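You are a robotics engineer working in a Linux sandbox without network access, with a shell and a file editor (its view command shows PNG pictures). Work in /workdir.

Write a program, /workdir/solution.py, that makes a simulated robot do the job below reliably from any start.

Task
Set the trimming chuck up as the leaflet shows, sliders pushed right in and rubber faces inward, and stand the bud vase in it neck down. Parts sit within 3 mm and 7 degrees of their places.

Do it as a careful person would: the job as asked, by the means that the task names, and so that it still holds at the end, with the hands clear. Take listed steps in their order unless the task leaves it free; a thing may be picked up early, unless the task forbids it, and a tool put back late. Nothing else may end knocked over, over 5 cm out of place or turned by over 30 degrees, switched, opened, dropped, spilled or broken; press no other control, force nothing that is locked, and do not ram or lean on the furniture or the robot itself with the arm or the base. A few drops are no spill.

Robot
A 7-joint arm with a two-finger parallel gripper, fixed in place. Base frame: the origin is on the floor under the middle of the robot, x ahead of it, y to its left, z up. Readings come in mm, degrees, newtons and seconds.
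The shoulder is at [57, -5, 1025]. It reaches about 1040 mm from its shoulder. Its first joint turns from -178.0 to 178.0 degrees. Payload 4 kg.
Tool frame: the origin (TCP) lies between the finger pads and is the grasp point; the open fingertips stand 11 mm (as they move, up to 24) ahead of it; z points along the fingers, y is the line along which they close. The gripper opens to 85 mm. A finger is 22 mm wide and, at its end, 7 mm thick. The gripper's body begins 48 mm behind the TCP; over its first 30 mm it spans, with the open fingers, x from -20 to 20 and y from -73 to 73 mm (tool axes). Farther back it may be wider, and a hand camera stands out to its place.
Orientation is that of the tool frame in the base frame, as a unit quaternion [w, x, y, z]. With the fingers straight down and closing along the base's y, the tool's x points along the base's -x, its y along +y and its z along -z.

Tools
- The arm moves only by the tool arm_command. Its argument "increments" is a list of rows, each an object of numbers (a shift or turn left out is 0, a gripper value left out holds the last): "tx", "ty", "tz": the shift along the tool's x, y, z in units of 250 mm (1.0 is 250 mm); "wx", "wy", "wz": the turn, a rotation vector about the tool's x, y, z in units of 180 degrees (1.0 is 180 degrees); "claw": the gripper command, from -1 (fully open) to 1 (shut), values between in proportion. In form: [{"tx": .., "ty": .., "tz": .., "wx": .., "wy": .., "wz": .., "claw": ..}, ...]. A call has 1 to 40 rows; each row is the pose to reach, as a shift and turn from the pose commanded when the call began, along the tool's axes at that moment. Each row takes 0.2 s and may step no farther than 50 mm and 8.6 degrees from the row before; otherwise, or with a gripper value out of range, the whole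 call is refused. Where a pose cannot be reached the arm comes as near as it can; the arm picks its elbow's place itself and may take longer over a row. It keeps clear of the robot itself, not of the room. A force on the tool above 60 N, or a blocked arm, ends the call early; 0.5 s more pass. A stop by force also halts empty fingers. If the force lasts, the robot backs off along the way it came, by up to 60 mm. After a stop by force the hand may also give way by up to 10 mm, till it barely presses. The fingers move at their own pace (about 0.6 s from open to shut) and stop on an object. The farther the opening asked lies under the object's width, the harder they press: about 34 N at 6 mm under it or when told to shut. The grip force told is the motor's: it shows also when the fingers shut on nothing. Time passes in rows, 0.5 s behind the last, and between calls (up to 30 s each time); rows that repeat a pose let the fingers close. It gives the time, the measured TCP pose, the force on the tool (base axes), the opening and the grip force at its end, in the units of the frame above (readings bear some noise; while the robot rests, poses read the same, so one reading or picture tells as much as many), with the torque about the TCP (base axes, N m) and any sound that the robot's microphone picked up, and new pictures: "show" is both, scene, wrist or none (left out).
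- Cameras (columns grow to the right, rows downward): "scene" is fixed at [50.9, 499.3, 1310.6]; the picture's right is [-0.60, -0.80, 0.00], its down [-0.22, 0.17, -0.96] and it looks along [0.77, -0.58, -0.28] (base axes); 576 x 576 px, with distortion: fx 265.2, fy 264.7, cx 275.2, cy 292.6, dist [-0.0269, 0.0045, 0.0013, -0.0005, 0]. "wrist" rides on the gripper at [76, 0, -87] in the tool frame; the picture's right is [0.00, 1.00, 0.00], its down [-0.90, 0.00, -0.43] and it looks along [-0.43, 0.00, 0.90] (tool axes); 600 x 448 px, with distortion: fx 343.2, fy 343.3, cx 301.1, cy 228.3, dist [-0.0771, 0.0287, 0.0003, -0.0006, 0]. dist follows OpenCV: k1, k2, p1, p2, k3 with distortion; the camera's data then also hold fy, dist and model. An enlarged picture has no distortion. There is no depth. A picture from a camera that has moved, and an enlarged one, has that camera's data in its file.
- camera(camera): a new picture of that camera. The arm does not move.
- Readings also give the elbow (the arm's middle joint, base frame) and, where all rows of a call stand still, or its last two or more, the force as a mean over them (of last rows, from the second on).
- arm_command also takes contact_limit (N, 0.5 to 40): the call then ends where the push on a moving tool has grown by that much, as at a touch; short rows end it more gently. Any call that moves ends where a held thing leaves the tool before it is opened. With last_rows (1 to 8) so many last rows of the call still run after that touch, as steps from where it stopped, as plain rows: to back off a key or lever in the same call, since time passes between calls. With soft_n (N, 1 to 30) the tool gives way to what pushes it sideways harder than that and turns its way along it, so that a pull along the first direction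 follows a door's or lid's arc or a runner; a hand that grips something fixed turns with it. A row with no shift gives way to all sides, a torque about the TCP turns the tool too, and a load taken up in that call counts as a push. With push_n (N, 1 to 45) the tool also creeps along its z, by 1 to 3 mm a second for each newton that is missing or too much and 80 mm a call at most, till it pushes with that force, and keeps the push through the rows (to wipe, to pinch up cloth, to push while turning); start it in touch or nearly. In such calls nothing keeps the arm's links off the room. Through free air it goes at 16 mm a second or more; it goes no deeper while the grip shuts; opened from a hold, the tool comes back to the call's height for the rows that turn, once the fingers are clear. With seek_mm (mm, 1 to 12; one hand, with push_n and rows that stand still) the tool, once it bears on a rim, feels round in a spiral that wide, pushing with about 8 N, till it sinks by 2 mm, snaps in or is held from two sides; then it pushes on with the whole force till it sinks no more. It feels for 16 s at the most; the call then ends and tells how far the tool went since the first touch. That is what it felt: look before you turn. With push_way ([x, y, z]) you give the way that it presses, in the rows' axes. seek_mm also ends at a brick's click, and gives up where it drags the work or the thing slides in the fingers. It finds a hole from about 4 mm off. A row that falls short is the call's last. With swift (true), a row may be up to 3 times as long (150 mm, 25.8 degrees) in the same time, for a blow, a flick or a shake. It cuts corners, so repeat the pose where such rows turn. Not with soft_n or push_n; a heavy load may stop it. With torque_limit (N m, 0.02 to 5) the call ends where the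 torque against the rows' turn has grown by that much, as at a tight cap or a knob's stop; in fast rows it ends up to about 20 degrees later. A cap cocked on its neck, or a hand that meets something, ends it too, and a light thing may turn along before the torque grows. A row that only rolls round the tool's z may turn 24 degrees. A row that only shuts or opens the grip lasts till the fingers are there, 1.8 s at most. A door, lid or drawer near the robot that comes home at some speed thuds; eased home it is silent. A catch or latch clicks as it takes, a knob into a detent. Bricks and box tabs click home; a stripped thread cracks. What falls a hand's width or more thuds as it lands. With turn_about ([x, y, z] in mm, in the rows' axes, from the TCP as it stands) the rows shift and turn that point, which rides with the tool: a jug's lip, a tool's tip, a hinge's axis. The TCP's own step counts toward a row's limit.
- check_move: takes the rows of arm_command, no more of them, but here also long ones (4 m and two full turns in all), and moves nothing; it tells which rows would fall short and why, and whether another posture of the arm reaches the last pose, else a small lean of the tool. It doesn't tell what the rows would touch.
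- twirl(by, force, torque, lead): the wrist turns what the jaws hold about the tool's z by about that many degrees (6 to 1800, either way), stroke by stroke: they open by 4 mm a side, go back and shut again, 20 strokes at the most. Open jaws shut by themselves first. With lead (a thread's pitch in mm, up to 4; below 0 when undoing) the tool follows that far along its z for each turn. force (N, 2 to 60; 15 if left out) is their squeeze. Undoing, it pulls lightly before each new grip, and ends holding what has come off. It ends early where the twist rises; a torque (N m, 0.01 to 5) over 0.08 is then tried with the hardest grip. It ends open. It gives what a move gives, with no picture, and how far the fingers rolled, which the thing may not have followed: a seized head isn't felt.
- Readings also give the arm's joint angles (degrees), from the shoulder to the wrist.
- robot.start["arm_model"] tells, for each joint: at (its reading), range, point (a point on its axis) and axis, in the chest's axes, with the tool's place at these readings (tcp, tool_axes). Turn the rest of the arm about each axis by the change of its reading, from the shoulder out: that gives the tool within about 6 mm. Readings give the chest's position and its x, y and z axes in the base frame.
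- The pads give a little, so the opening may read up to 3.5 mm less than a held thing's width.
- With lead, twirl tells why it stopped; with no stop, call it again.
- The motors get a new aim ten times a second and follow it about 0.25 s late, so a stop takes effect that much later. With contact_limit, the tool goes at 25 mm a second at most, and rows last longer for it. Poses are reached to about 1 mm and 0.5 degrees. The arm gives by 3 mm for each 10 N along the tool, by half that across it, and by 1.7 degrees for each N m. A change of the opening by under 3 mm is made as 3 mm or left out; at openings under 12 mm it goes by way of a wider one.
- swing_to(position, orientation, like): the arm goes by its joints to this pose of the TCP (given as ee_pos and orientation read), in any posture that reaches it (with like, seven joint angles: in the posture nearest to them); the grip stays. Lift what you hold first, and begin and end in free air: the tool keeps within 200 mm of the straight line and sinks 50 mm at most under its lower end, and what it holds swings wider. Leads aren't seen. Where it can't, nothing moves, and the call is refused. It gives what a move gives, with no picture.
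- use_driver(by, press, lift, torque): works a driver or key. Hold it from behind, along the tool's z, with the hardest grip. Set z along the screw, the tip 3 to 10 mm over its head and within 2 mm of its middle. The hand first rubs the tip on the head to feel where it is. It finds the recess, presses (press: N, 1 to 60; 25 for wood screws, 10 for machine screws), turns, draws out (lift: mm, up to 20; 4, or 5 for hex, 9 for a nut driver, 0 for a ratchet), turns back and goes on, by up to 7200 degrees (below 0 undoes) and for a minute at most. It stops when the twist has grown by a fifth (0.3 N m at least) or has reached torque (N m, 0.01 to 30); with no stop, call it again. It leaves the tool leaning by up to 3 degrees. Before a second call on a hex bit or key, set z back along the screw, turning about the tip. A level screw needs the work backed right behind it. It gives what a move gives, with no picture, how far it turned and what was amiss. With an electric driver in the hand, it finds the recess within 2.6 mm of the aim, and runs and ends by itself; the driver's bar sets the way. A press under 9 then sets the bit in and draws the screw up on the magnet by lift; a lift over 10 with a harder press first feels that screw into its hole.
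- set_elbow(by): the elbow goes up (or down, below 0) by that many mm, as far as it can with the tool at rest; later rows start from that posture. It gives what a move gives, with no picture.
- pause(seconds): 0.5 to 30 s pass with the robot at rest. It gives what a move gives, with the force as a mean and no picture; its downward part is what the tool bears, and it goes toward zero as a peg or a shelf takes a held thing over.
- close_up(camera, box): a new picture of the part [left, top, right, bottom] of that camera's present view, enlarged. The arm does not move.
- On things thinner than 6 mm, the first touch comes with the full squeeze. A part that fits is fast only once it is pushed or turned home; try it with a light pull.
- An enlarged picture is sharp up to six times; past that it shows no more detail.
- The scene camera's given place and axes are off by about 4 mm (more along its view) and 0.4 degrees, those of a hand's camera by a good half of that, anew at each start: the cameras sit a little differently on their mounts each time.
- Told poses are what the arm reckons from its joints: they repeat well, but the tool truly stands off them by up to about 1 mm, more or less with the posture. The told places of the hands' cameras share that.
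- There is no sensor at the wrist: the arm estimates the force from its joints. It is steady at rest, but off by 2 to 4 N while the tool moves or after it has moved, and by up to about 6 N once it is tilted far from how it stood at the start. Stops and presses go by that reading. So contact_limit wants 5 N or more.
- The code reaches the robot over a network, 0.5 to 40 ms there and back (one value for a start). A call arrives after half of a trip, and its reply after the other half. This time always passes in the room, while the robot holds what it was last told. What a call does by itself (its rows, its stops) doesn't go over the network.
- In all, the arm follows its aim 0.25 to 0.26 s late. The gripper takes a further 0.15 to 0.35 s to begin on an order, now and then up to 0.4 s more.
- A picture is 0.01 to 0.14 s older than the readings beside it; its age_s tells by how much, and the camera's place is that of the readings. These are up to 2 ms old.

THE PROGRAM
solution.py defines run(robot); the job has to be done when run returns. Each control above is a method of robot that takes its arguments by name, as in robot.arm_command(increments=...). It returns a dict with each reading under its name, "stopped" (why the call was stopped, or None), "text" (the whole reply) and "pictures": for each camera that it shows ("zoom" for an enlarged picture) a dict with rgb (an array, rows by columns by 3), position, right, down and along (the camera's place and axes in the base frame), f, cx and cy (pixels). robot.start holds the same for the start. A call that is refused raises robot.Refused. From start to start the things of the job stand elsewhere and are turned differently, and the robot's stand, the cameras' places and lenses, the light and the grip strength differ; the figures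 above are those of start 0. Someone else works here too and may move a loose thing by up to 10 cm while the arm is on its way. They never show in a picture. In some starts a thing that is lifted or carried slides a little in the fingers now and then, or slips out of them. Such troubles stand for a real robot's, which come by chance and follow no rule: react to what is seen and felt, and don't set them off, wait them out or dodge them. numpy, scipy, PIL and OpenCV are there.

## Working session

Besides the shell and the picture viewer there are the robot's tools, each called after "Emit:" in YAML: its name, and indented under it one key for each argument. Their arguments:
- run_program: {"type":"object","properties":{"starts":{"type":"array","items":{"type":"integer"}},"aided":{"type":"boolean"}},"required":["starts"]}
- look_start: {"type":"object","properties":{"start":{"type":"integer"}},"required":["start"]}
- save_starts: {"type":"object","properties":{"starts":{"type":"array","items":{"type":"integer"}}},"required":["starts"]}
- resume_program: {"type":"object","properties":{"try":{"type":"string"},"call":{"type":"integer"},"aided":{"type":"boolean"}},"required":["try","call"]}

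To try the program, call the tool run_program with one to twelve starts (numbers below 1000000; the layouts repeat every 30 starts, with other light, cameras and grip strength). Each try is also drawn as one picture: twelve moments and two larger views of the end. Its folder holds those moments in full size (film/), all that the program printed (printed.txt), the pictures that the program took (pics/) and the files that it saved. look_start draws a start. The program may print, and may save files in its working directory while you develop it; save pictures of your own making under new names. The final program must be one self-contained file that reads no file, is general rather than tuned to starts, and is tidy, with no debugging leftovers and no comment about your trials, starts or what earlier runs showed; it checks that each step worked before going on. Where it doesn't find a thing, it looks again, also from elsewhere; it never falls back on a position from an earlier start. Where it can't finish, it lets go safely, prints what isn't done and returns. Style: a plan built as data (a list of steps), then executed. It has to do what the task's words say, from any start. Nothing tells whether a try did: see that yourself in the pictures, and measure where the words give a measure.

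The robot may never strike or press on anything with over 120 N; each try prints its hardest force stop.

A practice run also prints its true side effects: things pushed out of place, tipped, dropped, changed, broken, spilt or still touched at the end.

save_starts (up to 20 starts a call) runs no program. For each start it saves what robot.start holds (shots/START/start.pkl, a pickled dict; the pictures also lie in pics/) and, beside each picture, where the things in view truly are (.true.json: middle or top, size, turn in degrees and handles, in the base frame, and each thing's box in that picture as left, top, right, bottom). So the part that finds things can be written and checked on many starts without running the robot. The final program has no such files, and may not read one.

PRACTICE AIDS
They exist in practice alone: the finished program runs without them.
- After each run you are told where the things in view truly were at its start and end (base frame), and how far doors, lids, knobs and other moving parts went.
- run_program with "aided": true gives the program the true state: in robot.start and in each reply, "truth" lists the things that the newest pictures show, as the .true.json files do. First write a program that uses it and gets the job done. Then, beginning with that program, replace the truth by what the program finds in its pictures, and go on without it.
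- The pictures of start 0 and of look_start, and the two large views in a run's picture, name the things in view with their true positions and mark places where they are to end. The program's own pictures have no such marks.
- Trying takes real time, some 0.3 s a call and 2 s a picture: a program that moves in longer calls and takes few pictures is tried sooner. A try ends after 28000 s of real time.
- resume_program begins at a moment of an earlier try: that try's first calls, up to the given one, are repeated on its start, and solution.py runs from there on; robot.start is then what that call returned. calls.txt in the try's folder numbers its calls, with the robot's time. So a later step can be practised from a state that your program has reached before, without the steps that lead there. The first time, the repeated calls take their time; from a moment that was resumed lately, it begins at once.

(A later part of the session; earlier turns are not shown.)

View /workdir/pics/a.png

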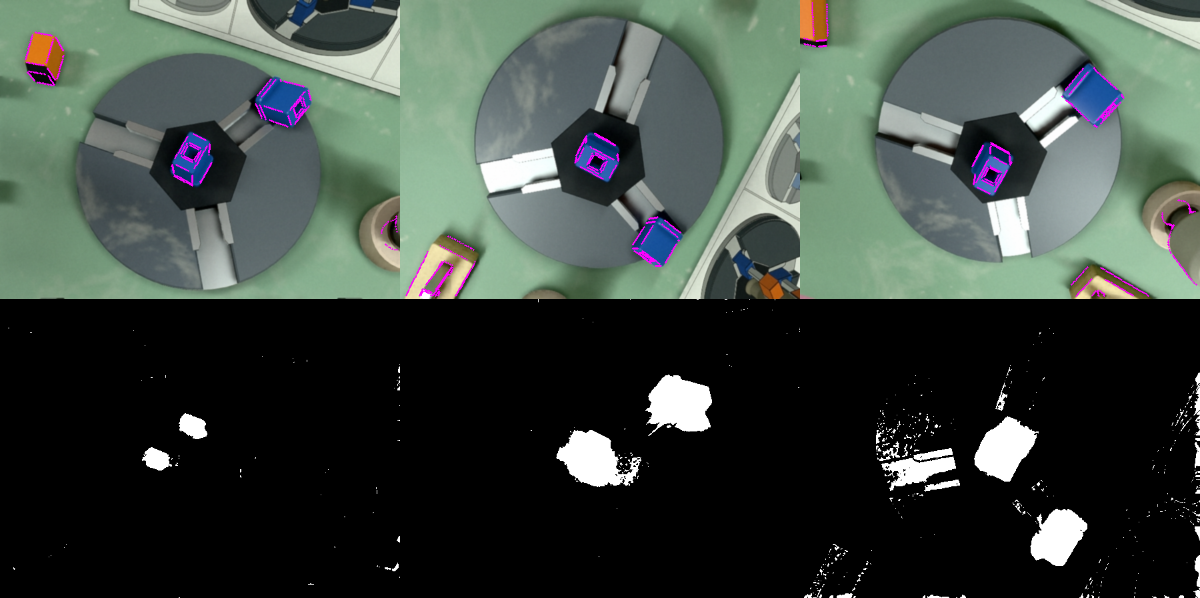

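```bash
cd /workdir; ls; ls dev dev/src; wc -l dev/src/*; cat dev/build.py; cat dev/log.py
```

```text
dev
pics
runs
shots
solution.py
start0
truth.txt
dev:
arm0.py
base.py
build.py
c1.py
chk.py
colours.py
ed.py
ev.py
f1.py
geo_hole.py
geo_parts.py
geo_plate.py
h1.py
h2.sh
hand_view.py
log.py
mont.py
rp.py
show.py
sol.py
src
t.py
t1.py
t2.py
t3.py
t4.py
vf.py
vis.py

dev/src:
1_frames.py
2_shapes.py
3_vision.py
4_finders.py
5_reach.py
6_planner.py
7_arm.py
8_job.py
   68 dev/src/1_frames.py
  227 dev/src/2_shapes.py
  239 dev/src/3_vision.py
  240 dev/src/4_finders.py
   61 dev/src/5_reach.py
  122 dev/src/6_planner.py
   72 dev/src/7_arm.py
  503 dev/src/8_job.py
 1532 total
import glob,sys,os
D=os.path.dirname(os.path.abspath(__file__))
def source(): return ''.join(open(f).read() for f in sorted(glob.glob(D+'/src/[1-9]_*.py'))).rstrip()+'\n'
if __name__=='__main__':
    s=source()
    if 'final' not in sys.argv: s+=open(D+'/log.py').read()
    else: s=''.join(l for l in s.splitlines(True) if not l.strip().startswith('trace('))
    open(D+'/../solution.py','w').write(s); print(len(s.split('\n')),'lines')

# ---- development wrapper (not part of the final program)
import pickle as _pk, traceback as _tb
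_TR = []
def trace(*a):
    def f(x):
        if isinstance(x, Thing):
            name = {PLATE: 'chuck plate', SLIDER: 'chuck slider', ROD: 'square rod', JAW: 'chuck jaw', BLOCK: 'rod block', VASE: 'upturned bud vase'}[x.shape]
            T = [o for o in _ROBOT.truth if o['name'] == name]
            tilt = np.degrees(np.arccos(min(1, abs(x.pose[2, 2]))))
            if not T: return '%s@%s' % (name.split()[-1], f(x.middle))
            o = min(T, key=lambda o: norm(o['centre'] - x.middle))
            return '%s-true%s t%.0f/%.0f' % (name.split()[-1], f(x.middle - o['centre']), tilt, o['tilt'])
        if isinstance(x, np.ndarray): return '[' + ' '.join('%.1f' % v for v in x.ravel()) + ']'
        return '%.2f' % x if isinstance(x, (float, np.floating)) else str(x)
    if not _TR: _TR.append(open('trace.txt', 'w'))
    _TR[0].write('%3d ' % _ROBOT.n + ' '.join(map(f, a)) + '\n'); _TR[0].flush()
class _Log:
    n = -1
    def __init__(s, robot):
        s._r = robot; s.start = robot.start; s.Refused = robot.Refused; s.f = open('log.pkl', 'wb'); s.last = robot.start
        s._put('start', {}, robot.start)
    def _put(s, name, kw, r):
        r = dict(r); s.last = r; s.n += 1
        if r.get('truth') or not s.n: s.truth = r.get('truth') or []
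        if r.get('pictures'):
            r['pictures'] = {k: {**p, 'rgb': cv2.imencode('.png', p['rgb'])[1]} for k, p in r['pictures'].items()}
        _pk.dump((name, kw, r), s.f); s.f.flush()
    def __getattr__(s, name):
        def call(**kw):
            r = getattr(s._r, name)(**kw); s._put(name, kw, r); return r
        return call
_run = run
def run(robot):
    global _ROBOT
    _ROBOT = _Log(robot)
    _run(_ROBOT)
```

```bash
cd /workdir; cat dev/src/1_frames* dev/src/2_shapes* dev/src/3_vision*
```

```text
"""Sets up the trimming chuck (sliders, rods, jaws) and stands the bud vase in it, neck down.

Lengths are in mm and angles in degrees. A pose is a 4 x 4 matrix, in the base frame unless said.
The wrist camera finds the parts by fitting their shapes to its pictures; PLAN, at the end of the
file, lists the steps.
"""
from dataclasses import dataclass
from functools import cached_property, lru_cache
from itertools import product
from typing import Callable, NamedTuple

import cv2
import numpy as np
from numpy.linalg import inv, norm
from scipy import ndimage
from scipy.spatial import ConvexHull
from scipy.spatial.transform import Rotation


class Trouble(Exception):
    """A step did not go as it should."""


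# ---------------------------------------------------------------------------------------- poses

def frame(rotation=np.eye(3), origin=(0, 0, 0)):
    pose = np.eye(4)
    pose[:3, :3], pose[:3, 3] = rotation, origin
    return pose


def shift(x=0.0, y=0.0, z=0.0):
    return frame(origin=(x, y, z))


def spin(vector):
    return frame(cv2.Rodrigues(np.radians(np.asarray(vector, float)))[0])


def turn(x=0.0, y=0.0, z=0.0):
    return spin((x, y, z))


def twist(six):
    return shift(*six[:3]) @ spin(six[3:6])


def rotvec(pose):
    return Rotation.from_matrix(pose[:3, :3]).as_rotvec(degrees=True)


def apply(pose, points):
    return np.asarray(points, float) @ pose[:3, :3].T + pose[:3, 3]


def wrap(angle):
    return (angle + 180) % 360 - 180


def heading(vector):
    return np.degrees(np.arctan2(vector[1], vector[0]))


def apart(a, b):
    """The distance and the angle between two poses."""
    return norm(a[:3, 3] - b[:3, 3]), norm(rotvec(inv(a) @ b))


# --------------------------------------------------------------------------------------- shapes

def box(x0, x1, y0, y1, z0, z1):
    return np.array(list(product((x0, x1), (y0, y1), (z0, z1))), float)


def rectangle(a, b, x=0.0):
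    return [(x + a, b), (x - a, b), (x - a, -b), (x + a, -b)]


def arc(radius, angles):
    return [(radius * np.cos(a), radius * np.sin(a)) for a in np.radians(angles)]


def prism(corners, z0, z1):
    return np.array([(x, y, z) for x, y in corners for z in (z0, z1)], float)


def chain(corners, z, trim=0.0):
    """The edges from corner to corner at one height, each shortened at both ends."""
    points = np.array([(x, y, z) for x, y in corners], float)
    ways = [(b - a) / norm(b - a) for a, b in zip(points, points[1:])]
    return [(a + trim * way, b - trim * way) for a, b, way in zip(points, points[1:], ways)]


def ring(corners, z, trim=0.0):
    return chain(corners + corners[:1], z, trim)


def posts(corners, z0, z1):
    return [((x, y, z0), (x, y, z1)) for x, y in corners]


def half_spaces(corners):
    return np.unique(ConvexHull(corners).equations.round(6), axis=0)


def yaws(count):
    return [turn(z=360 * k / count) for k in range(count)]


class Shape:
    """A rigid thing: convex pieces with their colours, and the edges that a picture shows of it.

    likes: turns after which it looks the same; rests: turns in which it can lie on a flat top;
    holds: (closing direction about z, width there, point between the pads, bites beyond it).
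    """

    def __init__(self, name, pieces, edges, solids=None, likes=None, rests=(), holds=(), spacing=1.5):
        self.name, self.pieces, self.holds = name, pieces, holds
        self.solids = [half_spaces(s) for s in solids or [corners for corners, _ in pieces]]
        self.corners = np.vstack([corners for corners, _ in pieces])
        self.middle = (self.corners.min(0) + self.corners.max(0)) / 2
        self.radius = norm(self.corners - self.middle, axis=1).max()
        self.colour = pieces[0][1]
        self.likes = [shift(*self.middle) @ like @ shift(*-self.middle) for like in likes or [np.eye(4)]]
        self.rests = [self.laid(rest) for rest in [np.eye(4), *rests]]
        points, tangents = [], []
        for a, b in np.array(edges, float):
            count = max(1, round(norm(b - a) / spacing))
            points += [a + (b - a) * (0.08 + 0.84 * (k + 0.5) / count) for k in range(count)]
            tangents += [(b - a) / norm(b - a)] * count
        self.points, self.tangents = np.array(points), np.array(tangents)

    def laid(self, rotation):
        """The pose with this turn in which the thing lies on the plane z = 0, over the origin."""
        pose = rotation @ shift(*-self.middle)
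        return shift(z=-apply(pose, self.corners)[:, 2].min()) @ pose

    def outline(self, eye):
        """Points on the edges that may show from eye, and the edges' directions there."""
        return self.points, self.tangents


class Round(Shape):
    """A thing turned about z, given by its profile of (radius, height)."""

    def __init__(self, name, profile, waist, colour, **rest):
        around = np.arange(0, 360, 15)
        pieces = [(np.array([(x, y, z) for r, z in part for x, y in arc(r, around)]), colour)
                  for part in (profile[waist:], profile[:waist + 1])]
        super().__init__(name, pieces, ring(arc(profile[-1][0], np.arange(0, 360, 6)), profile[-1][1]), **rest)
        radii, heights = np.array(profile, float).T
        self.heights = np.arange(0.5, heights[-1] - 0.5, 0.05)
        self.radii = ndimage.gaussian_filter1d(np.interp(self.heights, heights, radii), 16, mode='nearest')
        self.solids = [half_spaces(pieces[0][0] * (0.97, 0.97, 1))]

    def outline(self, eye):
        slope = np.gradient(self.radii, self.heights)
        cosine = (self.radii - slope * (self.heights - eye[2])) / max(norm(eye[:2]), 1e-6)
        seen = abs(cosine) < 1
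        points, tangents = [self.points], [self.tangents]
        for side in (1, -1):
            angle = np.radians(heading(eye)) + side * np.arccos(cosine[seen])
            outward = np.c_[np.cos(angle), np.sin(angle)]
            rim = np.c_[outward * self.radii[seen, None], self.heights[seen]]
            spaced = np.flatnonzero(np.diff(np.cumsum(norm(np.diff(rim, axis=0), axis=1)) // 2))
            along = np.cross(np.c_[outward, -slope[seen]], rim - eye)[spaced]
            points.append(rim[spaced])
            tangents.append(along / norm(along, axis=1, keepdims=True))
        return np.vstack(points), np.vstack(tangents)


PLATE_RADIUS, PLATE_TOP, HUB_TOP, SLOT_FLOOR = 115.0, 25.25, 27.0, 12.2
SLOT_MOUTH, SLOT_HOME = 98.0, 56.0            # a slider's distance from the plate's middle
ROD_FOOT, JAW_FOOT, JAW_HOLE = 28.2, 82.2, 8.0
BLOCK_HOLES = [shift(x, 0, 6) for x in (-36, 0, 36)]


def make_plate():
    hub = arc(40 / np.cos(np.pi / 6), np.arange(30, 390, 60))
    rim = arc(114.45, np.linspace(9, 111, 35))
    edges, solids = ring(hub, HUB_TOP), [prism(hub, 0, HUB_TOP)]
    slot = chain(rim, PLATE_TOP) + chain(arc(114.7, np.linspace(-7, 7, 6)), 12.5)
    walls = [prism(rim[::3] + [rim[-1], (113, 15.8), (9.1, 15.8), (-42.8, 105.8)], 0, 25)]
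    for side in (1, -1):
        for x0, y0, x1, y1, z in ((40, 11.1, 73, 11.1, 26.5), (40, 18.6, 78, 18.6, 26.8), (78, 15.1, 78, 18.6, 26.8),
                                  (78, 15.8, 113, 15.8, 25), (78, 15.8, 113, 15.8, 12.8)):
            slot += chain([(x0, side * y0), (x1, side * y1)], z)
        walls.append(box(40, 73, side * 11.1, side * 18.6, 22, 26.6))
    for third in yaws(3):
        edges += [apply(third, edge) for edge in slot]
        solids += [apply(third, wall) for wall in walls]
    pieces = [prism(arc(PLATE_RADIUS, np.arange(0, 360, 10)), 0, PLATE_TOP), prism(hub, 0, HUB_TOP)]
    pieces += [apply(third, box(40, 78, -18.6, 18.6, 0, HUB_TOP)) for third in yaws(3)]
    return Shape('plate', [(piece, 'grey') for piece in pieces], edges, solids, likes=yaws(3), spacing=3.0)


def make_slider():
    edges = (ring(rectangle(15.2, 9.2), 36, 1.5) + ring(rectangle(16, 15), 5, 3) + ring(rectangle(16, 15), 0, 3)
             + ring(rectangle(6.9, 6.9), 36) + ring(rectangle(5.3, 5.3), 34.5) + posts(rectangle(15.6, 9.6), 7, 34))
    foot = box(-16, 16, -15, 15, 0, 5)
    solids = [foot, box(-15.4, 15.4, -9.4, 9.4, 0, 33.5)]
    for side in (1, -1):
        solids += [box(side * 6.3, side * 15.4, -9.4, 9.4, 0, 36), box(-15.4, 15.4, side * 6.3, side * 9.4, 0, 36)]
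    return Shape('slider', [(box(-16, 16, -10, 10, 0, 36), 'blue'), (foot, 'blue')], edges, solids, likes=yaws(2),
                 rests=[turn(y=90), turn(x=99.2), turn(x=180)],
                 holds=[(0, 20, (0, 0, 26), (7, 3, -1)), (90, 32, (0, 0, 26), (7, 3, -1))])


def make_rod():
    edges = posts(rectangle(5, 5), 2, 68)
    for half, z in ((4, 0), (5, 1), (5, 69), (4, 70)):
        edges += ring(rectangle(half, half), z)
    solid = np.vstack([box(-5, 5, -5, 5, 1, 69), box(-4, 4, -4, 4, 0, 70)])
    return Shape('rod', [(box(-5, 5, -5, 5, 0, 70), 'steel')], edges, [solid],
                 likes=[yaw @ end for end in (np.eye(4), turn(x=180)) for yaw in yaws(4)], rests=[turn(y=90)],
                 holds=[(0, 10, (0, 0, 56), (10, 6, 2, -3, -7))])


def make_jaw():
    body = rectangle(16.75, 11, 2.25)
    rubber = np.vstack([box(-19, -14.5, -10.5, 10.5, 0, 20), [(-14.5, 10.5, 28), (-14.5, -10.5, 28)]])
    edges = (ring(rectangle(16.3, 10.55, 2.25), 27.65) + ring(body, 0) + posts(body, 1, 27)
             + ring(rectangle(6.9, 6.9, JAW_HOLE), 0) + posts([(-19, 10.5), (-19, -10.5)], 0, 20)
             + chain([(-19, 10.5), (-19, -10.5)], 0) + chain([(-19, 10.5), (-19, -10.5)], 20))
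    pieces = [(prism(body, 0, 28), 'orange'), (rubber, 'dark')]
    return Shape('jaw', pieces, edges, [prism(body, 0, 27.5), rubber],
                 rests=[turn(x=90), turn(x=-90), turn(x=180), turn(y=90), turn(y=-90)],
                 holds=[(0, 22, (3, 0, 14), (7, 3, -1)), (90, 38, (0, 0, 14), (7, 3, -1))])


def make_block():
    edges = ring(rectangle(57.5, 23), 24, 4) + ring(rectangle(57.5, 23), 0, 4)
    for hole in BLOCK_HOLES:
        edges += ring(rectangle(6.7, 6.7, hole[0, 3]), 24)
    return Shape('block', [(box(-57.5, 57.5, -23, 23, 0, 24), 'wood')], edges, likes=yaws(2), spacing=2.5)


def make_vase():
    profile = [(13, 0), (14.5, 1.5), (14.5, 3), (12, 8), (11.5, 24), (13.5, 30), (24, 47), (28, 55), (28, 97.5),
               (27.1, 100), (25.3, 103), (23.3, 106)]
    return Round('vase', profile, 4, 'pale', likes=yaws(24), rests=[turn(y=90)],
                 holds=[(0, 56, (0, 0, 93), (6, 3)), (0, 56, (0, 0, 76), (12,))])


PLATE, SLIDER, ROD, JAW, BLOCK, VASE = make_plate(), make_slider(), make_rod(), make_jaw(), make_block(), make_vase()
SLIDER_HEAD = Shape('slider', [(box(-16, 16, -10, 10, 14, 36), 'blue')], ring(rectangle(16, 10), 36))    # over the slot


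def seat(shape, slot):
    """Where a part belongs, in the plate's frame."""
    along = {SLIDER: shift(SLOT_HOME, 0, SLOT_FLOOR), ROD: shift(SLOT_HOME, 0, ROD_FOOT),
             JAW: shift(SLOT_HOME - JAW_HOLE, 0, JAW_FOOT), VASE: shift(z=HUB_TOP)}
    return turn(z=120 * slot) @ along[shape]


def seated(shape, slot, pose):
    """Whether a part at this pose in the plate's frame is in its place, as closely as pictures tell."""
    goal = seat(shape, slot)
    return (norm(apply(pose, shape.middle) - apply(goal, shape.middle)) < (2.2 if shape is SLIDER else 4)
            and min(apart(pose @ like, goal)[1] for like in shape.likes) < 10)


def fingertip(gap):
    """How far the fingertips stand ahead of the TCP."""
    return min(24.0, 11 + 57.15 * (np.sqrt(1 - (gap / 114.3 - 0.096) ** 2) - 0.76))


def finger_boxes(gap):
    """Pads, backings and knuckles, in the tool frame."""
    tip, half = fingertip(gap), gap / 2
    return [box(-x, x, side * (half + y0), side * (half + y1), tip - z0, tip - z1) for side in (1, -1)
            for x, y0, y1, z0, z1 in ((11, 0, 7.5, 38, 0), (8, 7, 14, 38, 6), (15, 1, 31, 56, 33))]


def palm_boxes(gap):
    """Links, body, camera and wrist, in the tool frame."""
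    wide = 54 + gap / 4
    return [box(-20, 20, -wide, wide, -100, -48), box(-45, 45, -48, 48, -330, -98), box(-52, -27, -20, 20, -120, -76),
            box(35, 102, -26, 26, -129, -76), box(35, 81, -50, 50, -167, -135)]


@dataclass(eq=False)
class Thing:
    shape: Shape
    pose: np.ndarray

    @property
    def middle(self):
        return apply(self.pose, self.shape.middle)

    @property
    def upright(self):
        return self.pose[2, 2] > 0.97


# --------------------------------------------------------------------------------------- vision

TABLE_COLOUR = np.array([135, 175, 135], np.float32)


def picture_pose(picture):
    axes = np.column_stack([picture['right'], picture['down'], picture['along']])
    return frame(Rotation.from_matrix(axes).as_matrix(), picture['position'])


def hidden(eye, points, solids):
    """Which points lie behind one of the convex solids, as seen from eye."""
    result = np.zeros(len(points), bool)
    for planes in solids:
        start, rate = planes[:, :3] @ eye + planes[:, 3] + 0.25, (points - eye) @ planes[:, :3].T
        crossing = -start / np.where(rate == 0, 1e-12, rate)
        enters, leaves = np.where(rate < 0, crossing, 0).max(1), np.where(rate >= 0, crossing, 1).min(1)
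        result |= np.maximum(enters, 0) < np.minimum(leaves, 1)
    return result


def fill(image, pixels, value):
    """Paints the convex hull of some points."""
    cv2.fillConvexPoly(image, cv2.convexHull(np.clip(pixels * 16, -1e5, 1e5).round().astype(np.int32)), value, shift=4)


def disc(radius):
    return cv2.getStructuringElement(cv2.MORPH_ELLIPSE, (2 * round(radius) + 1,) * 2)


class Camera:
    """What is known of the wrist camera: its told mount, the error of that, and its colour cast."""

    def __init__(self, mount):
        self.mount, self.offset, self.gain = mount, np.eye(4), np.ones(3, np.float32)

    def balance(self, views):
        """Takes the green table top as the measure of colour and brightness."""
        pixels = np.vstack([view.rgb[::4, ::4].reshape(-1, 3) for view in views])
        hue, saturation, value = cv2.cvtColor(pixels[None], cv2.COLOR_RGB2HSV)[0].T
        green = pixels[(hue > 70) & (hue < 170) & (saturation > 0.1) & (value > 60)]
        if len(green) < 500:
            raise Trouble('the table is not in sight')
        self.gain = TABLE_COLOUR / np.median(green, axis=0)


class View:
    """One wrist picture, freed of distortion, with the hand's pose and opening at that time."""

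    def __init__(self, picture, tool, gap, camera):
        self.focal = np.array([picture['f'], picture.get('fy', picture['f'])], float)
        self.centre = np.array([picture['cx'], picture['cy']], float)
        rgb = np.ascontiguousarray(picture['rgb'])
        if 'dist' in picture:
            lens = np.vstack([np.c_[np.diag(self.focal), self.centre], (0, 0, 1)])
            rgb = cv2.undistort(rgb, lens, np.array(picture['dist'], float))
        self.rgb = cv2.GaussianBlur(rgb.astype(np.float32), (0, 0), 0.7)
        self.size = np.array(rgb.shape[1::-1])
        self.told, self.tool, self.gap, self.camera = picture_pose(picture), tool, gap, camera

    @property
    def pose(self):
        return self.told @ self.camera.offset

    def project(self, points):
        """The pixels of points, and how many mm a pixel spans there."""
        pose = self.pose
        seen = (points - pose[:3, 3]) @ pose[:3, :3]
        depth = np.maximum(seen[:, 2], 1.0)
        return seen[:, :2] / depth[:, None] * self.focal + self.centre, depth / self.focal[0]

    def onto(self, plane):
        """The homography from a plane, given by two axes and its origin, to the picture."""
        return np.vstack([np.c_[np.diag(self.focal), self.centre], (0, 0, 1)]) @ (inv(self.pose) @ plane)[:3]

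    def compare(self, earlier, height):
        """Steel has no colour of its own: narrows it down to what differs from an earlier view from here."""
        plane = shift(z=height)[:, (0, 1, 3)]
        for other in earlier:
            distance, angle = apart(other.pose, self.pose)
            if distance < 25 and angle < 3:
                before = cv2.warpPerspective(other.rgb, self.onto(plane) @ inv(other.onto(plane)), tuple(self.size),
                                             borderMode=cv2.BORDER_REPLICATE)
                beyond = np.maximum(cv2.erode(before, disc(2)) - self.rgb, self.rgb - cv2.dilate(before, disc(2)))
                self.masks['steel'] = ~self.masks['green'] & ((beyond * self.camera.gain).max(2) > 12)

    @cached_property
    def masks(self):
        rgb = cv2.GaussianBlur(self.rgb, (0, 0), 0.7) * self.camera.gain
        hue, saturation, value = cv2.split(cv2.cvtColor(rgb, cv2.COLOR_RGB2HSV))
        red, green, blue = cv2.split(rgb)
        table = (green - np.maximum(red, blue) > 0.115 * green) & (saturation < 0.6) & (value > 40)
        return {'green': table,
                'blue': (hue > 195) & (hue < 245) & (saturation > np.where(value > 150, 0.24, 0.45)) & (value > 35),
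                'orange': (hue > 8) & (hue < 39) & (saturation > 0.42) & (value > 60),
                'wood': (hue > 39) & (hue < 68) & (saturation > 0.25) & (saturation < 0.66) & (value > 70),
                'pale': (hue > 52) & (hue < 115) & (saturation > 0.06) & (saturation < 0.36) & (value > 60) & ~table,
                'steel': ~table,
                'dark': value < 62}

    @cached_property
    def hand(self):
        return [half_spaces(corners) for corners in finger_boxes(self.gap) + palm_boxes(self.gap)[:1]]

    @cached_property
    def open(self):
        """The pixels that the hand leaves free."""
        free = np.ones(self.rgb.shape[:2], np.uint8)
        for corners in finger_boxes(self.gap) + palm_boxes(self.gap)[:1]:
            fill(free, self.project(apply(self.tool, corners))[0], 0)
        return cv2.erode(free, disc(3)) > 0

    def cover(self, things):
        """The pixels that these things take up."""
        image = np.zeros(self.rgb.shape[:2], np.uint8)
        for thing in things:
            for corners, _ in thing.shape.pieces:
                fill(image, self.project(apply(thing.pose, corners))[0], 1)
        return image

    def visible(self, shape, pose, others):
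        """The edge points of a shape that this picture can show, and the edges' directions there."""
        eye = self.pose[:3, 3]
        points, tangents = shape.outline(apply(inv(pose), eye))
        pixels, _ = self.project(apply(pose, points))
        keep = np.flatnonzero(((pixels > 4) & (pixels < self.size - 5)).all(1))
        for place, solids in [(pose, shape.solids), (self.tool, self.hand)] + [(o.pose, o.shape.solids) for o in others]:
            into = inv(place)
            keep = keep[~hidden(apply(into, eye), apply(into @ pose, points[keep]), solids)]
        return points[keep], tangents[keep]

    def edges_near(self, points, tangents, reach):
        """For each point the best edge within reach mm: its pixel, its normal and its strength."""
        pixels, scale = self.project(points)
        along = self.project(points + 0.5 * tangents)[0] - pixels
        along /= np.maximum(norm(along, axis=1, keepdims=True), 1e-9)
        normal = along[:, ::-1] * (1, -1)
        span = int(np.clip(round(reach / np.median(scale)), 2, 30))
        steps = np.arange(-span - 1, span + 1.01, 0.5)
        profile = 0
        for side in range(-2, 3):
            line = ((pixels + side * along)[:, None] + normal[:, None] * steps[:, None]).astype(np.float32)
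            profile = profile + cv2.remap(self.rgb, line, None, cv2.INTER_CUBIC, borderMode=cv2.BORDER_REPLICATE) / 5
        slope, steps = norm(profile[:, 2:] - profile[:, :-2], axis=2), steps[1:-1]
        peak = (slope[:, 1:-1] >= slope[:, :-2]) & (slope[:, 1:-1] > slope[:, 2:])
        merit = peak * np.minimum(slope[:, 1:-1], 30) * np.exp(-0.5 * (steps[1:-1] / span) ** 2)
        best = merit.argmax(1) + 1
        before, top, after = (slope[np.arange(len(best)), best + k] for k in (-1, 0, 1))
        offset = steps[best] + np.clip(0.25 * (before - after) / np.minimum(before - 2 * top + after, -1e-6), -0.5, 0.5)
        return pixels + normal * offset[:, None], normal, top * (merit.max(1) > 0)


def support(views, shape, pose, others=()):
    """The share of a shape's visible outline along which the pictures do show an edge."""
    hits, count = 0, 0
    for view in views:
        points, tangents = view.visible(shape, pose, others)
        if len(points):
            points = apply(pose, points)
            found, _, strength = view.edges_near(points, tangents @ pose[:3, :3].T, 0.8)
            pixels, scale = view.project(points)
            hits += (np.clip((strength - 2) / 5, 0, 1) * (norm(found - pixels, axis=1) < np.maximum(1, 0.6 / scale))).sum()
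            count += len(points)
    return hits / max(count, 15)


def align(views, shape, placed, spread, reaches, others=()):
    """Finds the numbers x for which the shape at placed(x, view's index) best meets the edges seen.

    spread tells how far from zero each number is likely to be; reaches are the search widths, in mm.
    """
    spread = np.asarray(spread, float)
    x = np.zeros(len(spread))
    for reach in reaches:
        matches = []
        for k, view in enumerate(views):
            pose = placed(x, k)
            points, tangents = view.visible(shape, pose, others)
            if len(points):
                found, normal, strength = view.edges_near(apply(pose, points), tangents @ pose[:3, :3].T, reach)
                scale, sure = view.project(apply(pose, points))[1], strength > 4
                weight = scale / np.maximum(0.5, scale)
                matches.append((k, points[sure], found[sure], (normal * weight[:, None])[sure], weight[sure], scale[sure]))
        if not matches:
            break

        def misses(x):
            return np.concatenate([((views[k].project(apply(placed(x, k), points))[0] - found) * normal).sum(1)
                                   for k, points, found, normal, _, _ in matches])

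        tolerance = np.concatenate([weight * np.maximum(0.5, reach / 4 / scale) for *_, weight, scale in matches])
        for _ in range(2):
            miss = misses(x)
            slopes = np.column_stack([(misses(x + nudge) - miss) / 1e-3 for nudge in 1e-3 * np.eye(len(x))])
            step = np.zeros(len(x))
            for _ in range(4):
                trust = 1 / (1 + ((miss + slopes @ step) / tolerance) ** 2)
                step = -np.linalg.solve(slopes.T @ (slopes * trust[:, None]) + np.diag(spread ** -2.0),
                                        slopes.T @ (trust * miss) + x / spread ** 2)
            x = x + step
    return x


ON_TOP = (20, 20, 0.01, 0.01, 0.01, 20)        # the spread of a thing that stands on a known level


def refine(views, thing, reaches, others=(), spread=ON_TOP, pivot=None):
    """The thing as fitted to the edges seen; it may shift along and turn about the pivot's axes."""
    pivot = shift(*thing.middle) if pivot is None else pivot
    rest = inv(pivot) @ thing.pose
    x = align(views, thing.shape, lambda x, _: pivot @ twist(x) @ rest, spread, reaches, others)
    return Thing(thing.shape, pivot @ twist(x) @ rest)


def overlap(views, thing, ignored=None):
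    """How well the thing's silhouette agrees with the patches of its colours, from 0 to 1."""
    shared, joint = 0, 0
    pieces = [(apply(thing.pose, corners), colour) for corners, colour in thing.shape.pieces]
    for k, view in enumerate(views):
        eye = view.pose[:3, 3]
        drawn = [(*view.project(corners), colour) for corners, colour in
                 sorted(pieces, key=lambda piece: -norm(piece[0].mean(0) - eye))]
        pixels, band = np.vstack([pixels for pixels, _, _ in drawn]), max(2.0, 5 / drawn[0][1][0])
        low = np.clip(pixels.min(0) - band, 0, view.size).astype(int)
        high = np.clip(pixels.max(0) + band + 1, 0, view.size).astype(int)
        if (high - low).min() < 4:
            continue
        window = np.s_[low[1]:high[1], low[0]:high[0]]
        labels = np.zeros((high - low)[::-1], np.uint8)
        for pixels, _, colour in drawn:
            fill(labels, pixels - low, 1 if colour == thing.shape.colour else 2)
        free = view.open[window] if ignored is None else view.open[window] & ~ignored[k][window]
        own = view.masks[thing.shape.colour][window]
        near = cv2.dilate(labels, np.ones((2 * int(band) + 1,) * 2, np.uint8)) > 0
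        shared += np.count_nonzero(free & np.where(labels == 1, own, (labels == 2) & view.masks['dark'][window]))
        joint += np.count_nonzero(free & ((labels > 0) | (own & near)))
    return shared / max(joint, 200)
```

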